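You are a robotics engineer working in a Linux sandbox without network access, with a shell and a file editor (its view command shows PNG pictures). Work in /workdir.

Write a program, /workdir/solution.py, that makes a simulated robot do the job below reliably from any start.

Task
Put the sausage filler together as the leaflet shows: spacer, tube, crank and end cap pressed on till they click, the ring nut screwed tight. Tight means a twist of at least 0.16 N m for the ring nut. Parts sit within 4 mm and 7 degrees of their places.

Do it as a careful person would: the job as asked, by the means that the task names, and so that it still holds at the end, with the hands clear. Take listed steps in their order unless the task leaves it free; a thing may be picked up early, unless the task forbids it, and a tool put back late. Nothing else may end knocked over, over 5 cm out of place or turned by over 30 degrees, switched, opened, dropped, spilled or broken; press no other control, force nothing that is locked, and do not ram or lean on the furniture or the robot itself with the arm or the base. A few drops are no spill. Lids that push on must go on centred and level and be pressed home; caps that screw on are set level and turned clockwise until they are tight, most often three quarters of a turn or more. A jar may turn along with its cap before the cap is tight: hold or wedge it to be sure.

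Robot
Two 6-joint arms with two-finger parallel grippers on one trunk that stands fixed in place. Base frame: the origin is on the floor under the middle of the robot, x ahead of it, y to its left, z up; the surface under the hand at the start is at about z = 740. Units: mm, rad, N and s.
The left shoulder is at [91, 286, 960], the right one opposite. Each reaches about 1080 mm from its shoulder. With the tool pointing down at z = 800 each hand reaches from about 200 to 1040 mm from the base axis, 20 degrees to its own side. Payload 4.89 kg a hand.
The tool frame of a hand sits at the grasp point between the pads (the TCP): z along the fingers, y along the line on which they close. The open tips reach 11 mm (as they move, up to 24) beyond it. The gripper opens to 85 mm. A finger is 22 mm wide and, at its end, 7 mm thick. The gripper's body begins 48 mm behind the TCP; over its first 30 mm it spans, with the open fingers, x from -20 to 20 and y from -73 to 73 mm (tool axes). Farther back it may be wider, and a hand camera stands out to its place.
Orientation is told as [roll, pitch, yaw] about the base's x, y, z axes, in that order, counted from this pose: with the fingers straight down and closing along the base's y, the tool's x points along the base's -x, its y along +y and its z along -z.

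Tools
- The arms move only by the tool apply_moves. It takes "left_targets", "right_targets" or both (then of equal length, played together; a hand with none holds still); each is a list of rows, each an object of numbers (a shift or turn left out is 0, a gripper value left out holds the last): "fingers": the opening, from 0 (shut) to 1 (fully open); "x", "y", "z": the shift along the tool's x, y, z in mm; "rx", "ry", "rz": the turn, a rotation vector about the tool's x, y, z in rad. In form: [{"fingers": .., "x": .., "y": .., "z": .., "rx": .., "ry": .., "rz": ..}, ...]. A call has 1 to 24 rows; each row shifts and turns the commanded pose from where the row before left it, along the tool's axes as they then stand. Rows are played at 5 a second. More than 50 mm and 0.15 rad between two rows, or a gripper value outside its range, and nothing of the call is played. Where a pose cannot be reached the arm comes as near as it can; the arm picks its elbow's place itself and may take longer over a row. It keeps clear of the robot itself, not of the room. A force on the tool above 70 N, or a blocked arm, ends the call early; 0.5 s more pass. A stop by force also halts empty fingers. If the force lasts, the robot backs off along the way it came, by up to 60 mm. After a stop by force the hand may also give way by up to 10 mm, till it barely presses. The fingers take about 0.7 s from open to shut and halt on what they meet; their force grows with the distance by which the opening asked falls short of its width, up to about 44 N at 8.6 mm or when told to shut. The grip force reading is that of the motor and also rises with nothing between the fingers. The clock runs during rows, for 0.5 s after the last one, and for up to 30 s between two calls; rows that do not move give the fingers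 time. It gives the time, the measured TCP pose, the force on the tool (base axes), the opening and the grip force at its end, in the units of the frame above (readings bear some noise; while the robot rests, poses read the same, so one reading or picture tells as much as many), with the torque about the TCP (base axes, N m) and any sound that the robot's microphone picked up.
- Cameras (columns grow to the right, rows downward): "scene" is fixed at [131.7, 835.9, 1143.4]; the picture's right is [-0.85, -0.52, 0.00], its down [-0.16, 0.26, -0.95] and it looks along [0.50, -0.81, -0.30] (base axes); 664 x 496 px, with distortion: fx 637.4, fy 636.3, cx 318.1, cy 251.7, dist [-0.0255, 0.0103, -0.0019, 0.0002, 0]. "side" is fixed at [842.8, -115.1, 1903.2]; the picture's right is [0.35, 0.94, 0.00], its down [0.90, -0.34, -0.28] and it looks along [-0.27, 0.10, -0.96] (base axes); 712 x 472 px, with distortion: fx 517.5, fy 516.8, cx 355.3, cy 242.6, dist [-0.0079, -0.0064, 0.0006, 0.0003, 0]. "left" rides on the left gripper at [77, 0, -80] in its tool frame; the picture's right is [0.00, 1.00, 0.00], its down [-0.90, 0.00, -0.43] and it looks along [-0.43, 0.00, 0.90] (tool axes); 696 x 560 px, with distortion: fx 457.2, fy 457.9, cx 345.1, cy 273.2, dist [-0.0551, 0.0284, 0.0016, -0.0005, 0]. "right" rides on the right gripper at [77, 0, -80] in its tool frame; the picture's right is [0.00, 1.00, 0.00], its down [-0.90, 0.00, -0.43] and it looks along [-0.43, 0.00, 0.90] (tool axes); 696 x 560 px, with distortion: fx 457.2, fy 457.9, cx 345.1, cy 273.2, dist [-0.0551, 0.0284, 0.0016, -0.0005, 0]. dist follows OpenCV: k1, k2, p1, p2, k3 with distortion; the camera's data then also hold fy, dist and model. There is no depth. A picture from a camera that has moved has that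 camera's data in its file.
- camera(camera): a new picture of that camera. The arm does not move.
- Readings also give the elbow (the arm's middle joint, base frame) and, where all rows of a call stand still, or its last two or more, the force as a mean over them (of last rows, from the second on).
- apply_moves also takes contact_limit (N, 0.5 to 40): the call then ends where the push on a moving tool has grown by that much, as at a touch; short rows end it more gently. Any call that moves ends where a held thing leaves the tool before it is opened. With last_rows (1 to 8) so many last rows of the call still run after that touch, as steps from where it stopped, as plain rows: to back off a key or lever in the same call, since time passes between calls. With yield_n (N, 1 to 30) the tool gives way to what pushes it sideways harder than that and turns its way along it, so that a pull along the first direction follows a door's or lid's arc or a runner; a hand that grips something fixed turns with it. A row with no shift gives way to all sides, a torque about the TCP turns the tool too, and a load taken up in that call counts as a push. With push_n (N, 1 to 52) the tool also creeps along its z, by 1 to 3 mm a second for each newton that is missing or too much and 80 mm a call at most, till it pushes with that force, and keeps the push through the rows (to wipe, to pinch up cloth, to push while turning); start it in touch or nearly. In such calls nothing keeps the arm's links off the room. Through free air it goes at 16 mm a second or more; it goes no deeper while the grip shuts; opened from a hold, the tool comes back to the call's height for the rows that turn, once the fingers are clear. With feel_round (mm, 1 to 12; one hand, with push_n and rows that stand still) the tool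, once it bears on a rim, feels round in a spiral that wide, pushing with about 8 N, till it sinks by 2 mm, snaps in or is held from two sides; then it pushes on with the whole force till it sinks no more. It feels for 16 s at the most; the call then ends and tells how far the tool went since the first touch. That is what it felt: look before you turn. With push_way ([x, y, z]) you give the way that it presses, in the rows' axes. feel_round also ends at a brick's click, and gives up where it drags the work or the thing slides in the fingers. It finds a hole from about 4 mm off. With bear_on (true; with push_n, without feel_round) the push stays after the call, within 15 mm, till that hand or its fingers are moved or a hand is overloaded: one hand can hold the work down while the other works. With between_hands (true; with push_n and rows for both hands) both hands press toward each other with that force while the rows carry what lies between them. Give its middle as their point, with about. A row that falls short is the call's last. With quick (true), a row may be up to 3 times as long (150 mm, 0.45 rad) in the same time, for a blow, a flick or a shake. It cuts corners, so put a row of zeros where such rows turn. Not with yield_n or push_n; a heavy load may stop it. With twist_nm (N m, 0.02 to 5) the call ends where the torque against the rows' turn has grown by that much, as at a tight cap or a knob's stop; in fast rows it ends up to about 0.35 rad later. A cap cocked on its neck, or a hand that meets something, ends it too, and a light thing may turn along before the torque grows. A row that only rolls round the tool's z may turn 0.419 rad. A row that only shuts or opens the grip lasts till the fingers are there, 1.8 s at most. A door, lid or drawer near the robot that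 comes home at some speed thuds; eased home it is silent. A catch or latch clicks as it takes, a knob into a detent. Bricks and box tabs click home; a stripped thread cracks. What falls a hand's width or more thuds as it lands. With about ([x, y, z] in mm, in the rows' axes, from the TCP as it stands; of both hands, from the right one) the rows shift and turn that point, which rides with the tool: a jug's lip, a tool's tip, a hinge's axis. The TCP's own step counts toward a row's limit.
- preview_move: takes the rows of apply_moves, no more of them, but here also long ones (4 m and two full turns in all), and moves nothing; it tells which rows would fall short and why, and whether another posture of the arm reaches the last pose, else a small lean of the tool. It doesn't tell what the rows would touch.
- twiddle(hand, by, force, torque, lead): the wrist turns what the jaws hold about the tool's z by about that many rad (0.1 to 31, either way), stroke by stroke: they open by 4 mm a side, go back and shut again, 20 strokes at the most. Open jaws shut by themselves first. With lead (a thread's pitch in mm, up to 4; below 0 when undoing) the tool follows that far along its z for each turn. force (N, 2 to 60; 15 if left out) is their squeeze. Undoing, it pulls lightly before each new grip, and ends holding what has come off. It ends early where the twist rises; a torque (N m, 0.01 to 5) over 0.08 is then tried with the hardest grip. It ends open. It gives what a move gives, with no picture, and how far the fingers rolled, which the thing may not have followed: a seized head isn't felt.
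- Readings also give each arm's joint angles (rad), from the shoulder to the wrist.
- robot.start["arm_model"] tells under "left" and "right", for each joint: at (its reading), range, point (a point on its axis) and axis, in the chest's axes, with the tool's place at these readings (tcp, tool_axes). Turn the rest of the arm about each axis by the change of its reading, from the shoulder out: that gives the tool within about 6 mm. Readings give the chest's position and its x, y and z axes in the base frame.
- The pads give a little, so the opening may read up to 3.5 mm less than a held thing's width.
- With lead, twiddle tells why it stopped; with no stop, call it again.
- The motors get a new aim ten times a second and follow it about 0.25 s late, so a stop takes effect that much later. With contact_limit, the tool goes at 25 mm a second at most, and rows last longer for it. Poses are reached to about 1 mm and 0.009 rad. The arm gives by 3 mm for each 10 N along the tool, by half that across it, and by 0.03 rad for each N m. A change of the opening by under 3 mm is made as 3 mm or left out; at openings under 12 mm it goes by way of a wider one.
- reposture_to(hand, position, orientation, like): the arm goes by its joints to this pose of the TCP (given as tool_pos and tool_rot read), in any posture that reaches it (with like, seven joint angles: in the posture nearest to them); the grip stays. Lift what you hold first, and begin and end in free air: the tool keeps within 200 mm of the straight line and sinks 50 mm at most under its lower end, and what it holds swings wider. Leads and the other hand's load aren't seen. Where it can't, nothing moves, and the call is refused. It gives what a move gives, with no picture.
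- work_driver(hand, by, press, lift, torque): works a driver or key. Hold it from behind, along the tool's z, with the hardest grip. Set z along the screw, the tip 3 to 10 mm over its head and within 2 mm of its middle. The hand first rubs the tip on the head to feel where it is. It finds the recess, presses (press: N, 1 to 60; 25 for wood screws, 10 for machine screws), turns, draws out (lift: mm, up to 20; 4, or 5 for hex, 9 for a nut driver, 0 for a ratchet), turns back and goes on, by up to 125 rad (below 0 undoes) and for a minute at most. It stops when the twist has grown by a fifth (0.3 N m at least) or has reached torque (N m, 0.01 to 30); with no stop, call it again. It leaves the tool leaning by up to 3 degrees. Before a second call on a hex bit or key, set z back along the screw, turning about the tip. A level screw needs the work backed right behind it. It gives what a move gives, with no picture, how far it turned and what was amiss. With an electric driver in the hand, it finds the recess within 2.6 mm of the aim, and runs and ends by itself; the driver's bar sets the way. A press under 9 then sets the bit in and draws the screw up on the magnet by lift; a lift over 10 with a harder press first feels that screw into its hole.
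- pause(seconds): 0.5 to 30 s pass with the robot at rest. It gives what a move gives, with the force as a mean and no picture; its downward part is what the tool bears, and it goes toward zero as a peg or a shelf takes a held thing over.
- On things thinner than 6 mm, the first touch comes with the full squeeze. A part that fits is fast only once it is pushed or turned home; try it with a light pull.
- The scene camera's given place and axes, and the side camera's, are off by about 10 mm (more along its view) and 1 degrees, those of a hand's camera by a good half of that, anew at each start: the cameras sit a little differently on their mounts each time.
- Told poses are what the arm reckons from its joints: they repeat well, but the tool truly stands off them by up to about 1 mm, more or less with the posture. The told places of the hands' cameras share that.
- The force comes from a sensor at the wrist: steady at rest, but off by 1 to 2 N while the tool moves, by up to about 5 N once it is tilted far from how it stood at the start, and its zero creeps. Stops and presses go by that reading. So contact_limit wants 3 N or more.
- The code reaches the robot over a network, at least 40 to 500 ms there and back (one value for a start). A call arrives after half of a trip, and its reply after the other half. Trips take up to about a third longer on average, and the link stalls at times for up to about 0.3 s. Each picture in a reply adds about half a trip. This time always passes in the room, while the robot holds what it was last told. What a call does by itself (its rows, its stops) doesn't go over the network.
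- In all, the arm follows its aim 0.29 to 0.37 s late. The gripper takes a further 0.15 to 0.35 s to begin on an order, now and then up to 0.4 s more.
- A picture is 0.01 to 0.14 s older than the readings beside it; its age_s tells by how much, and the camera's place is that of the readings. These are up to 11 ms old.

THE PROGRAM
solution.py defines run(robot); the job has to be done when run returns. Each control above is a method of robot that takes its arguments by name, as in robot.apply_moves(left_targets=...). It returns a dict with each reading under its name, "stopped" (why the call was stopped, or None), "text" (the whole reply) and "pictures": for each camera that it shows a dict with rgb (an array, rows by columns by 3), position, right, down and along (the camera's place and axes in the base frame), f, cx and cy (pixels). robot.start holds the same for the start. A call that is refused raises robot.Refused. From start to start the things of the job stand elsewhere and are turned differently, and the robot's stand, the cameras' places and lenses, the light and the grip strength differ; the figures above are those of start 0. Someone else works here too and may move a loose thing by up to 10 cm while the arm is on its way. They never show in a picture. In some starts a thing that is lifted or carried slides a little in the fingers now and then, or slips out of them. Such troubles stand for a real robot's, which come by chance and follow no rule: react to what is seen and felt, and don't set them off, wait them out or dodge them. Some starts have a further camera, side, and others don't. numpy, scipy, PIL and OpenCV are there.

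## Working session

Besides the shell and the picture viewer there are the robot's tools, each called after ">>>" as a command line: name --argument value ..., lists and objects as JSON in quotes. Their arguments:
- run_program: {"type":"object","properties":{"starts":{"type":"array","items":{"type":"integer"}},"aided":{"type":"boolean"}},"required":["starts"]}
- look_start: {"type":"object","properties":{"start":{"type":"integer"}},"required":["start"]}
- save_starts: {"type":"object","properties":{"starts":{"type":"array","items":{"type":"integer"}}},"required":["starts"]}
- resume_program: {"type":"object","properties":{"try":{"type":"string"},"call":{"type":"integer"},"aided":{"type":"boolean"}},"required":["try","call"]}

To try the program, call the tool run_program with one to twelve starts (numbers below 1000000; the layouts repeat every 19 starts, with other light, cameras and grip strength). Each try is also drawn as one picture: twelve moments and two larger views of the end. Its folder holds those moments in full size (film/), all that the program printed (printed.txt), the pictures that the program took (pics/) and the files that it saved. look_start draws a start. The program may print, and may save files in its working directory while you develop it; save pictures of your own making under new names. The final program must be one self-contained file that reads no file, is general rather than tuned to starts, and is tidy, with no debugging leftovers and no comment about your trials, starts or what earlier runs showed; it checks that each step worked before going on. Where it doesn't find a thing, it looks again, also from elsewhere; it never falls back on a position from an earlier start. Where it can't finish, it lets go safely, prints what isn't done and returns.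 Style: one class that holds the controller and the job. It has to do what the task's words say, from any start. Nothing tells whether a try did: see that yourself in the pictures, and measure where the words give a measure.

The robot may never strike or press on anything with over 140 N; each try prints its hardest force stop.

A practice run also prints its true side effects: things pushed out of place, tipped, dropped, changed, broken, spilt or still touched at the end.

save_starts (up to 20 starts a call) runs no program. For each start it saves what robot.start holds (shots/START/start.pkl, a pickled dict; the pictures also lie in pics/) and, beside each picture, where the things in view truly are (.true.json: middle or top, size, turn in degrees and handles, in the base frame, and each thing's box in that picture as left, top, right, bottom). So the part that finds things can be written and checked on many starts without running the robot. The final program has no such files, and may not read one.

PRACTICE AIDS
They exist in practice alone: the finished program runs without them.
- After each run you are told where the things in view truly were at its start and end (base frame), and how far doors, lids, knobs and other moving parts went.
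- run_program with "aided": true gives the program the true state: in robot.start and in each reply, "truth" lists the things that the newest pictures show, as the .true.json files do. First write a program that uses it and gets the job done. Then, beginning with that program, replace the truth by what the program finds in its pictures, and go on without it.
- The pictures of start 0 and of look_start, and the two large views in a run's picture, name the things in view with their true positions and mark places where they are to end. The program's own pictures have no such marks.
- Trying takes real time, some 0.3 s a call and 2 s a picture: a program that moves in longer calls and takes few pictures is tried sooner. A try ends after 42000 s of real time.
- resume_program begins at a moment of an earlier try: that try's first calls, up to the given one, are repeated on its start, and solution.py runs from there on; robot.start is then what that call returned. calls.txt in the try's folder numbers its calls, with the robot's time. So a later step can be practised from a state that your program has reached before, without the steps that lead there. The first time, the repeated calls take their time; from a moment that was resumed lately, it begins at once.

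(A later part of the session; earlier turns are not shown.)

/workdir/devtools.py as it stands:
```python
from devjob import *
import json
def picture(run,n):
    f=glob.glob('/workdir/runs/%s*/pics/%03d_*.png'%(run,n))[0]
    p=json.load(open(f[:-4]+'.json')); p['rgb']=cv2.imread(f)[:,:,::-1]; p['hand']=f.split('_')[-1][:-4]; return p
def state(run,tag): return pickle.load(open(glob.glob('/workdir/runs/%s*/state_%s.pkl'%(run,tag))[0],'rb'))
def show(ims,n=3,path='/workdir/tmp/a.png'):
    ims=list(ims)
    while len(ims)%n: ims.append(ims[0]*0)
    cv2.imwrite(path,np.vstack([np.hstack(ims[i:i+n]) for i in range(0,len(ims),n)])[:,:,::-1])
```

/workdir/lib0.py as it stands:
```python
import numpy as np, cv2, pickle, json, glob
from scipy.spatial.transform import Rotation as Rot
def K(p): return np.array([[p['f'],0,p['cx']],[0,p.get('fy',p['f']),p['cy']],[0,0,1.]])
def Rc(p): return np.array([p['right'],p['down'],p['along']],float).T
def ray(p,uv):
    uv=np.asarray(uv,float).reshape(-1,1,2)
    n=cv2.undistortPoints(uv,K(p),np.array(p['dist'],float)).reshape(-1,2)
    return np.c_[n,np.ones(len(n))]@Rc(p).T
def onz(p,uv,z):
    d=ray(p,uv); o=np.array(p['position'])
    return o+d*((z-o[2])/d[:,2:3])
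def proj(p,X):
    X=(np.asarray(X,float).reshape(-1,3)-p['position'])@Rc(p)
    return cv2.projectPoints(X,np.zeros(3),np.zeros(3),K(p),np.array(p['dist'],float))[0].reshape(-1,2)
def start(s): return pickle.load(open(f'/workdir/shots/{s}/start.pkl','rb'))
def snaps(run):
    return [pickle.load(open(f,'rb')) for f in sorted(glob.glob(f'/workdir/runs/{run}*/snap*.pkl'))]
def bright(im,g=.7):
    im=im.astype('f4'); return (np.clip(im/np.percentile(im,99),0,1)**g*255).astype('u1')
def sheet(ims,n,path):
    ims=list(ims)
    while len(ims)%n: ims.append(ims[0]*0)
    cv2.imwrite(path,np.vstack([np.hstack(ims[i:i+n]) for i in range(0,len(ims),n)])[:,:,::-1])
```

```bash
cd /workdir; ls; wc -l src/*.py devjob.py devtools.py; cat solution.py
```

```text
__pycache__
build.sh
dev.py
devjob.py
devtools.py
dims.py
fits.py
job.py
kin.py
lib0.py
meas.py
pics
runs
shapes0.py
shots
solution.py
src
start0
tmp
vis.py
  212 src/a_geometry.py
  157 src/b_pictures.py
  176 src/c_models.py
  436 src/d_job.py
   89 devjob.py
   10 devtools.py
 1080 total
import sys; sys.path.insert(0,'/workdir')
from devjob import *
def run(robot):
    j=Dev(robot); j.load('022','slid crank')
    n='crank'; j.clicked=False
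    j.release('right'); j.look('right'); j.tell(n,'auger','barrel')
    j.places[n]=j.seat(n)@shift(z=0.5)
    print('gap',j.shove(n)); j.robot.loud=True; j.squeeze(n); j.robot.loud=False; j.back_off('right',-j.seat(n)[:3,2]); j.places[n]=j.seat(n); j.fitted.append(n)
    j.look('right'); j.tell(n,'auger','barrel','thrust collar'); j.save(n)
    n='end cap'; j.clicked=False
    j.fetch(n); j.offer(n); j.save('offered '+n); j.slide(n); j.release('right'); j.look('right'); j.tell(n,'auger','barrel')
    print('gap',j.shove(n)); j.robot.loud=True; j.squeeze(n); j.robot.loud=False; j.back_off('right',-j.seat(n)[:3,2]); j.places[n]=j.seat(n); j.fitted.append(n)
    j.look('right'); j.tell(n,'auger','barrel','crank'); j.park('left'); j.save(n)
    for n in ('hopper','pusher'):
        j.fetch(n); j.offer(n); j.save('offered '+n); j.slide(n); j.release('right'); j.places[n]=j.seat(n); j.fitted.append(n); j.look('right'); j.tell(n,'barrel'); j.save(n)
    j.park('right')
```

```bash
cd /workdir; cat src/a_geometry.py src/b_pictures.py
```

```text
"""Puts the sausage filler together, step by step as its leaflet shows.

Every part has a small solid model. The hand cameras find the parts by matching the models' edges, and the same
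models keep the hands clear of what lies about. Lengths are in mm, and angles in degrees unless they are the robot's.
"""
import itertools
from types import SimpleNamespace as Data

import cv2
import numpy as np
from scipy.optimize import least_squares
from scipy.spatial.transform import Rotation

EX, EY, EZ = np.eye(3)
SAME = np.eye(4)


# ---------------------------------------------------------------- poses (4 x 4)

def length(v):
    return np.linalg.norm(v, axis=-1)


def unit(v):
    return np.asarray(v, float) / (length(v)[..., None] + 1e-12)


def pose(place=(0, 0, 0), axes=np.eye(3)):
    T = np.eye(4)
    T[:3, :3], T[:3, 3] = axes, place
    return T


def shift(x=0, y=0, z=0):
    return pose((x, y, z))


def turn(axis, degrees):
    return pose(axes=cv2.Rodrigues(np.radians(degrees) * unit(axis))[0])


def twist(v):
    """The pose for a shift and a rotation vector."""
    return pose(v[:3], cv2.Rodrigues(np.array(v[3:], float))[0])


def untwist(T):
    return np.r_[T[:3, 3], Rotation.from_matrix(T[:3, :3]).as_rotvec()]


def inv(T):
    return pose(-T[:3, :3].T @ T[:3, 3], T[:3, :3].T)


def moved(T, points):
    return np.asarray(points, float) @ T[:3, :3].T + T[:3, 3]


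def frame(z, y, place=(0, 0, 0)):
    """The pose with this z axis and with its y axis as near as can be to y."""
    z = unit(z)
    x = unit(np.cross(y, z))
    return pose(place, np.c_[x, np.cross(z, x), z])


def angle(a, b):
    return np.degrees(np.arccos(np.clip(unit(a) @ unit(b), -1, 1)))


def heading(v):
    return np.degrees(np.arctan2(v[1], v[0]))


def along_path(start, waypoints, stride=45.0, swing=0.14):
    """The poses on straight lines from start through the waypoints, at most a stride and a swing (rad) apart."""
    poses = []
    for end in waypoints:
        step = untwist(inv(start) @ end)
        count = int(max(length(step[:3]) / stride, length(step[3:]) / swing)) + 1
        poses += [start @ twist(step * (i + 1) / count) for i in range(count)]
        start = end
    return poses


# ---------------------------------------------------------------- solids

def changed(data, **news):
    return Data(**{**vars(data), **news})


def lathe(outline, at=SAME, soft=()):
    """A turned solid round the z of `at`; the soft corners of its (r, z) outline show no edge."""
    a = np.array(outline, float)
    b = np.roll(a, -1, 0)
    normals = unit((b - a)[:, ::-1] * (1, -1))
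    normals *= np.sign(np.sum(a[:, 0] * b[:, 1] - a[:, 1] * b[:, 0]))
    return Data(kind="lathe", a=a, b=b, normals=normals, at=at, back=inv(at), soft=soft)


def block(x, y, z, at=SAME):
    lo, hi = np.sort(np.array([x, y, z], float)).T
    return Data(kind="block", lo=lo, hi=hi, at=at, back=inv(at))


def ring(radius, at):
    """A circle that shows as an edge and fills no room."""
    return Data(kind="ring", radius=radius, at=at, back=inv(at))


def circle_samples(r, z, step):
    count = max(12, int(2 * np.pi * r / step))
    t = np.arange(count) * 2 * np.pi / count
    return np.c_[r * np.cos(t), r * np.sin(t), z + 0 * t], np.c_[-np.sin(t), np.cos(t), 0 * t]


def line_samples(p, q, step):
    count = int(length(q - p) / step + 0.5)
    return p + (np.arange(count)[:, None] + 0.5) / max(count, 1) * (q - p), np.tile(unit(q - p), (count, 1))


def solid_edges(solid, eye, step):
    """Points and tangents on the edges and outlines of a solid, for an eye at this place."""
    eye = moved(solid.back, eye)
    runs = []
    if solid.kind == "ring":
        runs.append(circle_samples(solid.radius, 0, step))
    elif solid.kind == "lathe":
        far, bearing = np.hypot(*eye[:2]), np.arctan2(eye[1], eye[0])
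        for i, ((r, z), (r2, z2), (nr, nz)) in enumerate(zip(solid.a, solid.b, solid.normals)):
            if r > 0:
                points, tangents = circle_samples(r, z, step)
                if i in solid.soft:
                    facing = solid.normals[[i - 1, i]] @ [points[:, :2] @ eye[:2] / r - r, eye[2] - points[:, 2]]
                    outline = facing[0] * facing[1] < 0
                    points, tangents = points[outline], tangents[outline]
                runs.append((points, tangents))
            if nr > 0.05:
                cosine = (r * nr - nz * (eye[2] - z)) / (nr * max(far, 1e-6))
                for side in (-1, 1) if abs(cosine) < 1 else ():
                    t = bearing + side * np.arccos(cosine)
                    out = np.array([np.cos(t), np.sin(t), 0])
                    runs.append(line_samples(r * out + z * EZ, r2 * out + z2 * EZ, step))
    else:
        for axis, high in itertools.product(range(3), ((0, 0), (0, 1), (1, 0), (1, 1))):
            p, q = (np.where(np.insert(high, axis, end), solid.hi, solid.lo) for end in (0, 1))
            runs.append(line_samples(p, q, step))
    points, tangents = (np.vstack(run) for run in zip(*runs))
    return moved(solid.at, points), tangents @ solid.at[:3, :3].T


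def hidden_by(solid, points, eye):
    """Which of the points the solid hides from the eye."""
    if solid.kind == "ring":
        return np.zeros(len(points), bool)
    p = moved(solid.back, points)
    d = moved(solid.back, eye) - p
    far, d = length(d), unit(d) + 1e-12
    if solid.kind == "block":
        t = np.sort([(solid.lo + 0.02 - p) / d, (solid.hi - 0.02 - p) / d], 0)
        return np.minimum(t[1].min(1), far) > np.maximum(t[0].max(1), 0.3)
    nr, nz = solid.normals.T
    offset = np.sum(solid.normals * solid.a, 1) - nz * p[:, 2:]
    slope = -nz * d[:, 2:]
    a = nr ** 2 * np.sum(d[:, :2] ** 2, 1)[:, None] - slope ** 2 + 1e-14
    b = nr ** 2 * np.sum(d[:, :2] * p[:, :2], 1)[:, None] - slope * offset
    c = nr ** 2 * np.sum(p[:, :2] ** 2, 1)[:, None] - offset ** 2
    square = np.where(nr == 0, 0, b * b - a * c)
    lo, hi = np.minimum(solid.a, solid.b) - 1e-3, np.maximum(solid.a, solid.b) + 1e-3
    hidden = np.zeros(len(p), bool)
    for sign in (-1, 1):
        t = (-b + sign * np.sqrt(np.abs(square))) / a
        r = np.hypot(p[:, :1] + t * d[:, :1], p[:, 1:2] + t * d[:, 1:2])
        z = p[:, 2:] + t * d[:, 2:]
        hidden |= np.any((square >= 0) & (t > 0.3) & (t < far[:, None]) & (r >= lo[:, 0]) & (r <= hi[:, 0])
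                         & (z >= lo[:, 1]) & (z <= hi[:, 1]), 1)
    return hidden


def distance_to(solid, points):
    """How far the points are from a solid; below zero inside it."""
    if solid.kind == "ring":
        return np.full(len(points), np.inf)
    p = moved(solid.back, points)
    if solid.kind == "block":
        out = np.maximum(solid.lo - p, p - solid.hi)
        return length(np.maximum(out, 0)) + np.minimum(out.max(1), 0)
    p = np.c_[length(p[:, :2]), p[:, 2]][:, None]
    run = solid.b - solid.a
    t = np.clip(np.sum((p - solid.a) * run, 2) / np.sum(run * run, 1), 0, 1)
    crossed = (((solid.a[:, 1] > p[..., 1]) != (solid.b[:, 1] > p[..., 1]))
               & (solid.a[:, 0] + (p[..., 1] - solid.a[:, 1]) * run[:, 0] / (run[:, 1] + 1e-12) > p[..., 0]))
    return length(p - solid.a - t[..., None] * run).min(1) * np.where(crossed.sum(1) % 2, -1, 1)


def shape(solids, hull=()):
    """A thing made of solids. Those of its hull fill room and hide what is behind them, but show no edges."""
    bulk = [*solids, *hull]
    cloud = np.vstack([solid_edges(changed(solid, soft=()), eye, 7.0)[0] for solid in bulk for eye in 1e4 * np.eye(3)])
    cloud = cloud[np.unique(np.round(cloud / 3), axis=0, return_index=True)[1]]
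    middle = (cloud.min(0) + cloud.max(0)) / 2
    return Data(solids=solids, bulk=bulk, cloud=cloud, middle=middle, radius=length(cloud - middle).max() + 5)


def joined(items):
    """One shape from several, each at its pose."""
    def placed(solid, T):
        return changed(solid, at=T @ solid.at, back=inv(T @ solid.at))

    return shape([placed(solid, T) for thing, T in items for solid in thing.solids],
                 [placed(solid, T) for thing, T in items for solid in thing.bulk[len(thing.solids):]])


# ---------------------------------------------------------------- pictures

def make_view(picture, mount, screens):
    """A picture with its camera's pose; screens are the (shape, pose) pairs that stood in its way."""
    axes = np.array([picture[key] for key in ("right", "down", "along")]).T
    told = pose(picture["position"], Rotation.from_matrix(axes).as_matrix())
    rgb = np.asarray(picture["rgb"], np.float32)
    image = cv2.GaussianBlur(rgb * float(150 / max(np.percentile(rgb, 90), 1)), (0, 0), 0.7)
    return Data(told=told, eye=told @ mount, image=image, screens=screens, maps=None,
                f=np.array([picture["f"], picture["fy"]]), dist=np.array(picture["dist"], float),
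                centre=np.array([picture["cx"], picture["cy"]]), size=np.array(rgb.shape[1::-1]))


def to_pixels(view, points):
    """Pixels of points that are given in the camera's frame."""
    z = np.maximum(points[..., 2], 1.0)
    x, y = np.clip(points[..., 0] / z, -1.5, 1.5), np.clip(points[..., 1] / z, -1.5, 1.5)
    k1, k2, p1, p2, _ = view.dist
    r2 = x * x + y * y
    gain = 1 + r2 * (k1 + k2 * r2)
    return np.stack([x * gain + 2 * p1 * x * y + p2 * (r2 + 2 * x * x),
                     y * gain + 2 * p2 * x * y + p1 * (r2 + 2 * y * y)], -1) * view.f + view.centre


def project(view, points):
    return to_pixels(view, moved(inv(view.eye), points))


def sample(image, pixels):
    pixels = pixels.astype(np.float32)
    return cv2.remap(image, pixels[..., 0], pixels[..., 1], cv2.INTER_LINEAR, borderMode=cv2.BORDER_REPLICATE)


def in_sight(view, points, screens):
    """Which of the points (base frame) lie in the picture and behind no screen."""
    pixels, eye = project(view, points), view.eye[:3, 3]
    seen = np.all((pixels > 4) & (pixels < view.size - 5), 1)
    rays = unit(points - eye)
    for thing, T in [*view.screens, *screens]:
        near = seen & (length(np.cross(rays, moved(T, thing.middle) - eye)) < thing.radius)
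        for solid in thing.bulk if near.any() else ():
            seen[near] &= ~hidden_by(solid, moved(inv(T), points[near]), moved(inv(T), eye))
    return seen


def edges(thing, T, view, screens=(), step=2.0):
    """Edge points and tangents (in the thing's frame) that the view shows of a thing at pose T."""
    eye = moved(inv(T), view.eye[:3, 3])
    points, tangents = (np.vstack(run) for run in zip(*(solid_edges(solid, eye, step) for solid in thing.solids)))
    seen = in_sight(view, moved(T, points), [(thing, T), *screens])
    return points[seen], tangents[seen]


def pixel_normals(view, T, points, tangents):
    """Pixels of a thing's edge points, the edges' normals there, and how little each is foreshortened."""
    pixels = project(view, moved(T, points))
    along = project(view, moved(T, points + 0.1 * tangents)) - pixels
    full = 0.1 * view.f[0] / length(moved(T, points) - view.eye[:3, 3])
    return pixels, unit(along)[:, ::-1] * (1, -1), np.minimum(length(along) / full, 1)


def clearness(slope, brightness):
    """From 0 for grain or shading to 1 for a plain edge."""
    level = (slope / (2.5 + 0.025 * brightness)) ** 3
    return level / (1 + level)


def find_edges(view, pixels, normals, reach):
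    """For each point the offset (px) along its normal to the likeliest edge, and that edge's clearness."""
    offsets = np.arange(-np.ceil(reach) - 1, np.ceil(reach) + 1.1, 0.5)
    line = pixels[:, None] + offsets[:, None] * normals[:, None]
    side = (normals[:, ::-1] * (1, -1))[:, None]
    profile = sum(sample(view.image, line + k * side) for k in (-1.5, 0, 1.5)) / 3
    slope = length(profile[:, 2:] - profile[:, :-2])
    before, here, after = slope[:, :-2], slope[:, 1:-1], slope[:, 2:]
    clear = clearness(here, profile[:, 2:-2].mean(2)) * ((here >= before) & (here > after))
    where = offsets[2:-2] + 0.25 * (before - after) / np.minimum(before - 2 * here + after, -1e-6)
    best = np.argmax(clear * here ** 0.3 * np.exp(-0.5 * (offsets[2:-2] / (0.7 * reach)) ** 2), 1)
    rows = np.arange(len(best))
    return np.clip(where[rows, best], -reach - 1, reach + 1), clear[rows, best]


def edge_maps(image, spread):
    """For each of eight directions of the normal: how clear an edge runs through or near each pixel."""
    gx, gy = (cv2.Sobel(image, cv2.CV_32F, *order, scale=1 / 8) for order in ((1, 0), (0, 1)))
    xx, xy, yy = (cv2.GaussianBlur(np.sum(a * b, 2), (0, 0), 0.8) for a, b in ((gx, gx), (gx, gy), (gy, gy)))
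    slope = np.sqrt(np.hypot(xx - yy, 2 * xy))
    clear = clearness(slope, image.mean(2)) * np.minimum(slope / (cv2.blur(slope, (7, 7)) + 0.1), 1.5) / 1.5
    twice = np.arctan2(2 * xy, xx - yy)
    return np.array([cv2.GaussianBlur(cv2.dilate(clear * np.maximum(np.cos(twice - k * np.pi / 4), 0) ** 2,
                                                 np.ones((2 * spread + 1,) * 2)), (0, 0), spread)
                     for k in range(8)])


def direction_bins(normals):
    return np.round(np.arctan2(normals[:, 1], normals[:, 0]) * 8 / np.pi).astype(int) % 8


def peaks(scores, count, apart):
    """The (row, column) places of the highest local maxima."""
    scores = np.asarray(scores, np.float32)
    places = np.argwhere(scores >= cv2.dilate(scores, np.ones((2 * apart + 1,) * 2)))
    return places[np.argsort(-scores[tuple(places.T)])[:count]]


def fit(thing, guess, views, pivot, spread, screens=()):
    """The pose near a guess at which a thing's edges suit the views best, and the share of them that is seen there.

    spread tells how far the guess may be off: three shifts along and three turns about the axes of the pivot. The
    thing may also look a little bigger or smaller than its model, so that its size counts for little as a distance.
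    """
    sigma = np.r_[spread[:3], np.radians(spread[3:]), min(0.008, 0.25 / thing.radius)]

    def posed(x):
        return pivot @ twist(x[:6] * sigma[:6]) @ inv(pivot) @ guess

    def swollen(x):
        gain = x[6] * sigma[6]
        return posed(x) @ pose(-gain * thing.middle, (1 + gain) * np.eye(3))

    def slopes(view, x, points):
        pixels = project(view, moved(swollen(x), points))
        return np.stack([project(view, moved(swollen(x + d), points)) - pixels for d in 1e-3 * np.eye(7)], -1) * 1e3

    def first_tries(view):
        points, tangents = edges(thing, guess, view, screens, max(2.0, thing.radius / 25))
        if len(points) < 10:
            return []
        if view.maps is None:
            view.maps = edge_maps(view.image, 1)
        pixels, normals, _ = pixel_normals(view, guess, points, tangents)
        gain = slopes(view, np.zeros(7), points).mean(0)
        du, dv = (np.linspace(-reach, reach, min(int(reach) + 1, 45) | 1) for reach in 3 * length(gain))
        u, v = (np.clip(pixels[:, i, None] + d + 0.5, 0, view.size[i] - 1).astype(int) for i, d in enumerate((du, dv)))
        scores = view.maps[direction_bins(normals)[:, None, None], v[:, :, None], u[:, None, :]].mean(0)
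        return [np.linalg.pinv(gain) @ (du[j], dv[i]) for i, j in peaks(scores, 2, 2)]

    def refined(x):
        for i, reach in enumerate((8, 6, 4, 3, 2.5, 2, 1.5, 1.5)):
            if i in (0, 4):
                outlines = [(view, *edges(thing, posed(x), view, screens)) for view in views]
            normal, pull, shares = np.eye(7), -x, []
            for view, points, tangents in (outline for outline in outlines if len(outline[1]) > 10):
                pixels, normals, weights = pixel_normals(view, swollen(x), points, tangents)
                offsets, clear = find_edges(view, pixels, normals, reach)
                J = np.einsum("nk,nkj->nj", normals, slopes(view, x, points))
                trust = weights * clear / (1 + (offsets / (0.6 * reach)) ** 2) * 25 / (100 + weights.sum())
                normal, pull = normal + J.T @ (J * trust[:, None]), pull + J.T @ (trust * offsets)
                shares.append(np.sum(weights * clear * np.exp(-0.5 * (offsets / 1.2) ** 2)) / (weights.sum() + 5))
            x = x + np.linalg.solve(normal, pull)
        return x, shares or [0.0]

    x, shares = max((refined(x) for x in [np.zeros(7), *first_tries(views[-1])]),
                    key=lambda result: np.mean(result[1]) - 0.004 * result[0] @ result[0])
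    return Data(pose=posed(x), swollen=swollen(x), share=min(shares))
```

```bash
cd /workdir; cat src/c_models.py
```

```text
# ---------------------------------------------------------------- the robot's body

SIDES = {"left": 1, "right": -1}
DOWN = frame(-EZ, EY)
CAMERA = frame((-0.43, 0, 0.903), (-1, 0, 0), (77, 0, -80))
GIVE = np.array([0.15, 0.15, 0.3])    # mm per N along the tool's axes


def tip_reach(opening):
    """How far the fingertips stand out beyond the tool's origin."""
    return np.interp(opening, (0, 25, 45, 60, 72, 85), (24.1, 23.9, 21.7, 19.1, 15.8, 10.7))


def hand_shape(opening):
    half, tip = opening / 2, tip_reach(opening)
    solids = [block((-21, 21), (-39, 39), (-85, -47)), lathe([(0, -270), (41, -270), (41, -84), (0, -84)])]
    for s in (-1, 1):
        solids += [block((-12, 12), (s * (half - 1), s * (half + 8)), (tip - 39, tip + 1)),
                   block((-15, 15), (s * (half + 2), s * (half + 18)), (tip - 50, tip - 8)),
                   block((-20, 20), (s * (0.5 * half + 7), s * (0.45 * half + 55)), (tip - 100, tip - 43))]
    return shape(solids)


def hand_balls(opening):
    """Balls (x, y, z, radius) that fill the hand, in the tool's frame."""
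    half, tip = opening / 2, tip_reach(opening)
    balls = [(0, -18, -68, 22), (0, 18, -68, 22), (0, 0, -105, 45), (0, 0, -150, 44), (0, 0, -195, 44),
             (-40, 0, -103, 25), (55, 0, -105, 18), (83, 0, -92, 27)]
    for s in (-1, 1):
        balls += [(x, s * (half + 3.2), tip - z, 3.1) for x in (-8, -2.7, 2.7, 8) for z in (3, 8, 14, 21, 29)]
        balls += [(x, s * (half + 10), tip - z, 7) for x in (-6, 6) for z in (17, 30, 44)]
        balls += [(x, s * (0.47 * half + y), tip - z, 11) for x in (-9, 9) for y in (20, 43) for z in (54, 76)]
    return np.array(balls)


def posture(hand, poses):
    """For tool poses: how far the arm is from its limits (above zero is inside), and balls that fill its wrist."""
    side = SIDES[hand]
    x, y, z, place = np.moveaxis(np.asarray(poses)[:, :3], 2, 0)
    wrist = place - 242 * z
    out = wrist - (60, 420 * side, 960)
    pan = np.arctan2(out[:, 1], out[:, 0]) + side * np.arcsin(np.minimum(134 / length(out[:, :2]), 1))
    across = np.c_[-np.sin(pan), np.cos(pan), 0 * pan]
    link = np.cross(z, across)
    bend, link = length(link), unit(link)
    stretch = length(out - 100 * link + 134 * side * across)
    roll = np.arctan2(np.sum(y * link, 1), -np.sum(x * link, 1))
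    margins = np.c_[(805 - stretch) / 40, (stretch - 280) / 40, (bend - 0.3) / 0.1, (2.93 - np.abs(roll)) / 0.25]
    centres = [wrist + 15 * link, *(wrist - 100 * link + side * k * across for k in (-10, 65, 140))]
    return margins, np.stack([np.c_[centre, np.full(len(centre), 68)] for centre in centres], 1)


# ---------------------------------------------------------------- the parts

TABLE = 740
TRAY_FLOOR = 4
AXIAL = frame(EX, EY)


def grip(lean, z, width, pad, spare=14, turns=range(0, 360, 15), at=SAME):
    """A way to take a part across the z of `at`, turned about it by any of the turns.

    The hand leans from that axis toward its x, the camera trailing. The axis' point z lies on a point of the pads:
    pad tells how far that is from their middle and from their tips.
    """
    lean = np.radians(lean)
    tool = frame((-np.sin(lean), 0, -np.cos(lean)), EY, (0, 0, z)) @ shift(-pad[0], 0, pad[1] - tip_reach(width))
    return [Data(tool=at @ turn(EZ, a) @ tool, point=moved(at, (0, 0, z)), way=-at[:3, 2], width=width,
                 opening=width + spare) for a in turns]


def part(solids, hull=(), hand=None, seat=SAME, entry=0, grips=(), handles=(), rests=((SAME, 0),), period=0,
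         clicks=False, stop=0, shoves=()):
    """A part of the filler, in a frame in which it goes on along -z.

    seat is its pose in the barrel's frame, and entry how far from there it first meets the others. It is put on with
    one of its grips; its handles only serve to lay it down anew. A rest is a way to lie, with its height over the
    floor, and period the turn about its z after which it is the same again (0 for a round part).
    """
    thing = shape(solids, hull)
    rests = [shift(z=height - moved(T, thing.cloud)[:, 2].min()) @ T for T, height in rests]
    return Data(**vars(thing), hand=hand, seat=seat, entry=entry, grips=grips, handles=handles, rests=rests,
                period=period, clicks=clicks, stop=stop, shoves=shoves)


def at_front(x):
    return frame(-EX, EY, (x, 0, 0))


def at_rear(x):
    return frame(EX, -EY, (x, 0, 0))


CORNER = (-11, 0)
ON_STAND = shift(4, 0, 128.5)    # the barrel's frame, seen from the stand
NECK = shift(x=4)
PITCH = 2.5
HANDLE = shift(x=73)
LYING = turn(EY, -90)
PARTS = {
    "stand": part(
        [block((-79.8, 79.8), (-64.8, 64.8), (6.9, 13.7)), block((-20, 20), (-20, 20), (13.7, 70)),
         *(block((12.7 * s, 20 * s), (-20, 20), (70, 100)) for s in (-1, 1)),
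         *(block((-12.7, 12.7), (12.7 * s, 20 * s), (70, 100)) for s in (-1, 1)),
         *(ring(3.5, frame(EY, EZ, (0, 20.03 * s, 84))) for s in (-1, 1))],
        hull=[block((-76, 76), (-61, 61), (0, 7))], seat=inv(ON_STAND), period=180,
        grips=[g for lean in (0, 20) for g in grip(lean, 78, 40, (0, 18), 30, range(0, 360, 90))]),
    "barrel": part(
        [lathe([(17.6, -44), (22.5, -44), (23, -42), (23, 32.4), (23, 44), (6.5, 44), (6.5, 32.4), (17.6, 32.4)],
               AXIAL, soft=(2,)),
         lathe([(16, 10), (20, 10), (20, 69.5), (17, 69.5), (16, 68.5)], NECK),
         block((-22, 14), (-16, 16), (-28.5, -22)), block((-16, 8), (-12, 12), (-54, -28.5))],
        hull=[block((-14, 6), (-10, 10), (-56.5, -54))], hand="right", entry=28, period=360, rests=[(SAME, 1)],
        grips=[g for lean in (0, 15, 30) for g in grip(lean, 50, 40, (0, 15), 24, range(0, 360, 30), NECK)],
        shoves=grip(44, 0, 22, CORNER, at=at_rear(44))),
    "lock pin": part(
        [lathe([(0, 0), (1.2, 0), (3, 4), (3, 46), (10, 46), (10, 64), (8, 66), (0, 66)], soft=(2,))],
        hand="left", seat=frame(-EY, -EX, (-4, 26, -44.5)), entry=46, rests=[(LYING, 9)],
        grips=grip(60, 50.6, 20, (11, 6), 12, (0,)), stop=20, shoves=grip(60, 69, 0, (-8, 3), 0)),
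    "auger": part(
        [lathe([(0, 0), (3, 0), (3, 9), (4.4, 9), (4.4, 23), (6, 23), (6, 47), (16.5, 47), (16.5, 50), (9, 50),
                (9, 115.3), (4, 115.3), (4, 128), (0, 128)])],
        hull=[lathe([(0, 50.5), (17, 50.5), (17, 114), (0, 114)])],
        hand="left", seat=at_front(79), entry=123, rests=[(LYING, 6)],
        grips=grip(90, 87, 34, (0, 8), 16, (-20, -10, 0, 10, 20)), stop=51, shoves=grip(90, 128, 0, (-11, 7), 0)),
    "spacer": part(
        [lathe([(14.5, 0), (17.2, 0), (17.2, 6), (22.5, 6), (22.5, 16), (15.3, 16), (14.5, 15.2)]),
         lathe([(5.4, 0), (7.7, 0), (7.7, 6.4), (5.4, 6.4)])],
        hand="left", seat=at_front(-38.3), entry=11, clicks=True, grips=grip(44, 6.3, 45, CORNER),
        shoves=grip(44, 16, 30, CORNER)),
    "tube": part(
        [lathe([(11, 0), (14, 0), (14, 8.4), (22.5, 8.4), (22.5, 10.7), (13.7, 10.7), (9.5, 76), (7.3, 76)])],
        hand="left", seat=at_front(-46.3), entry=9, clicks=True, rests=[(SAME, 0), (turn(EY, -101), 0)],
        grips=[*grip(90, 27, 25.5, (0, 8), 14, range(0, 360, 10)), *grip(44, 14, 26.5, CORNER)]),
    "ring nut": part(
        [lathe([(16.6, 26), (27.7, 26), (27.7, 30), (16.6, 30)])],
        hull=[lathe([(23.5, 0), (30, 0), (30, 28), (23.5, 28)])],
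        hand="left", seat=at_front(-32.5), entry=90, grips=grip(45, 4, 58.5, CORNER, 17),
        shoves=grip(44, 30, 37, CORNER)),
    "thrust collar": part(
        [lathe([(6.9, 0), (13, 0), (13, 11), (7.7, 11), (6.9, 10.2)])],
        hand="right", seat=at_rear(44), entry=35, grips=grip(44, 1.3, 26, CORNER)),
    "crank": part(
        [lathe([(5.1, 0), (12, 0), (12, 13.5), (5.1, 13.5)]), block((10, 84), (-6, 6), (1, 9)),
         lathe([(0, 9), (6.7, 9), (10.4, 41), (9.1, 57), (7, 60), (0, 60)], HANDLE, soft=(2, 3, 4))],
        hand="right", seat=at_rear(55.5) @ turn(EZ, 180), entry=24, period=360, clicks=True,
        rests=[(SAME, 0), (turn(EX, 86), 0), (turn(EX, -86), 0)],
        grips=grip(44, 1.8, 24, CORNER, 14, (150, 165, 180, 195, 210)),
        shoves=grip(44, 13.5, 13, CORNER),
        handles=[g for lean in (40, 50) for g in grip(lean, 40, 21, (5, 5), 14, (75, 90, 105, 255, 270, 285), HANDLE)]),
    "end cap": part(
        [lathe([(0, 0), (11, 0), (11, 16), (9, 18), (0, 18)])],
        hand="right", seat=at_rear(70), entry=9, clicks=True, grips=grip(44, 3, 22, CORNER),
        shoves=grip(44, 18, 0, CORNER)),
    "hopper": part(
        [lathe([(20.5, 0), (23.5, 0), (23.5, 18), (52.2, 30), (52.2, 48), (49.6, 48), (49.6, 32), (25.6, 21),
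                (17, 21), (16, 20), (16, 18), (20.5, 18)])],
        hand="right", seat=NECK @ shift(z=51.5), entry=18,
        grips=[g for a in range(0, 360, 15) for flip in (0, 180) for lean in (0, 20)
               for g in grip(lean, 41, 3.5, (0, 6), 20, (flip,), turn(EZ, a) @ shift(y=50.5))]),
    "pusher": part(
        [lathe([(0, 0), (14, 0), (15, 2), (15, 44), (21, 44), (21, 49), (11, 49), (11, 77), (14, 82), (14, 89),
                (11, 91), (0, 91)], soft=(1, 2, 7, 8, 9, 10))],
        hand="right", seat=NECK @ shift(z=28.5), entry=44,
        grips=[g for lean in (0, 20) for g in grip(lean, 85, 28, (0, 12), 20, range(0, 360, 30))]),
}
TRAY = part([*(block((132.3 * s, 134.6 * s), (-145, 145), (4, 12)) for s in (-1, 1)),
             *(block((-115, 115), (162.5 * s, 164.6 * s), (4, 12)) for s in (-1, 1))],
            hull=[block((-133, 133), (-163, 163), (0, TRAY_FLOOR))], period=180)
RESTS_ON = {
    "lock pin": shape([block((-30, 0), (-14.4, 14.4), (52.4, 60.4)), block((-30, 0), (-7.4, 7.4), (6.3, 14.3))]),
    "auger": shape([block((-30, 0), (-21.7, 21.7), (z - 4, z + 4)) for z in (56.8, 104.7)]),
    "barrel": shape([block((-29, 21), (-25, 25), (-60, -31))]),
}
```

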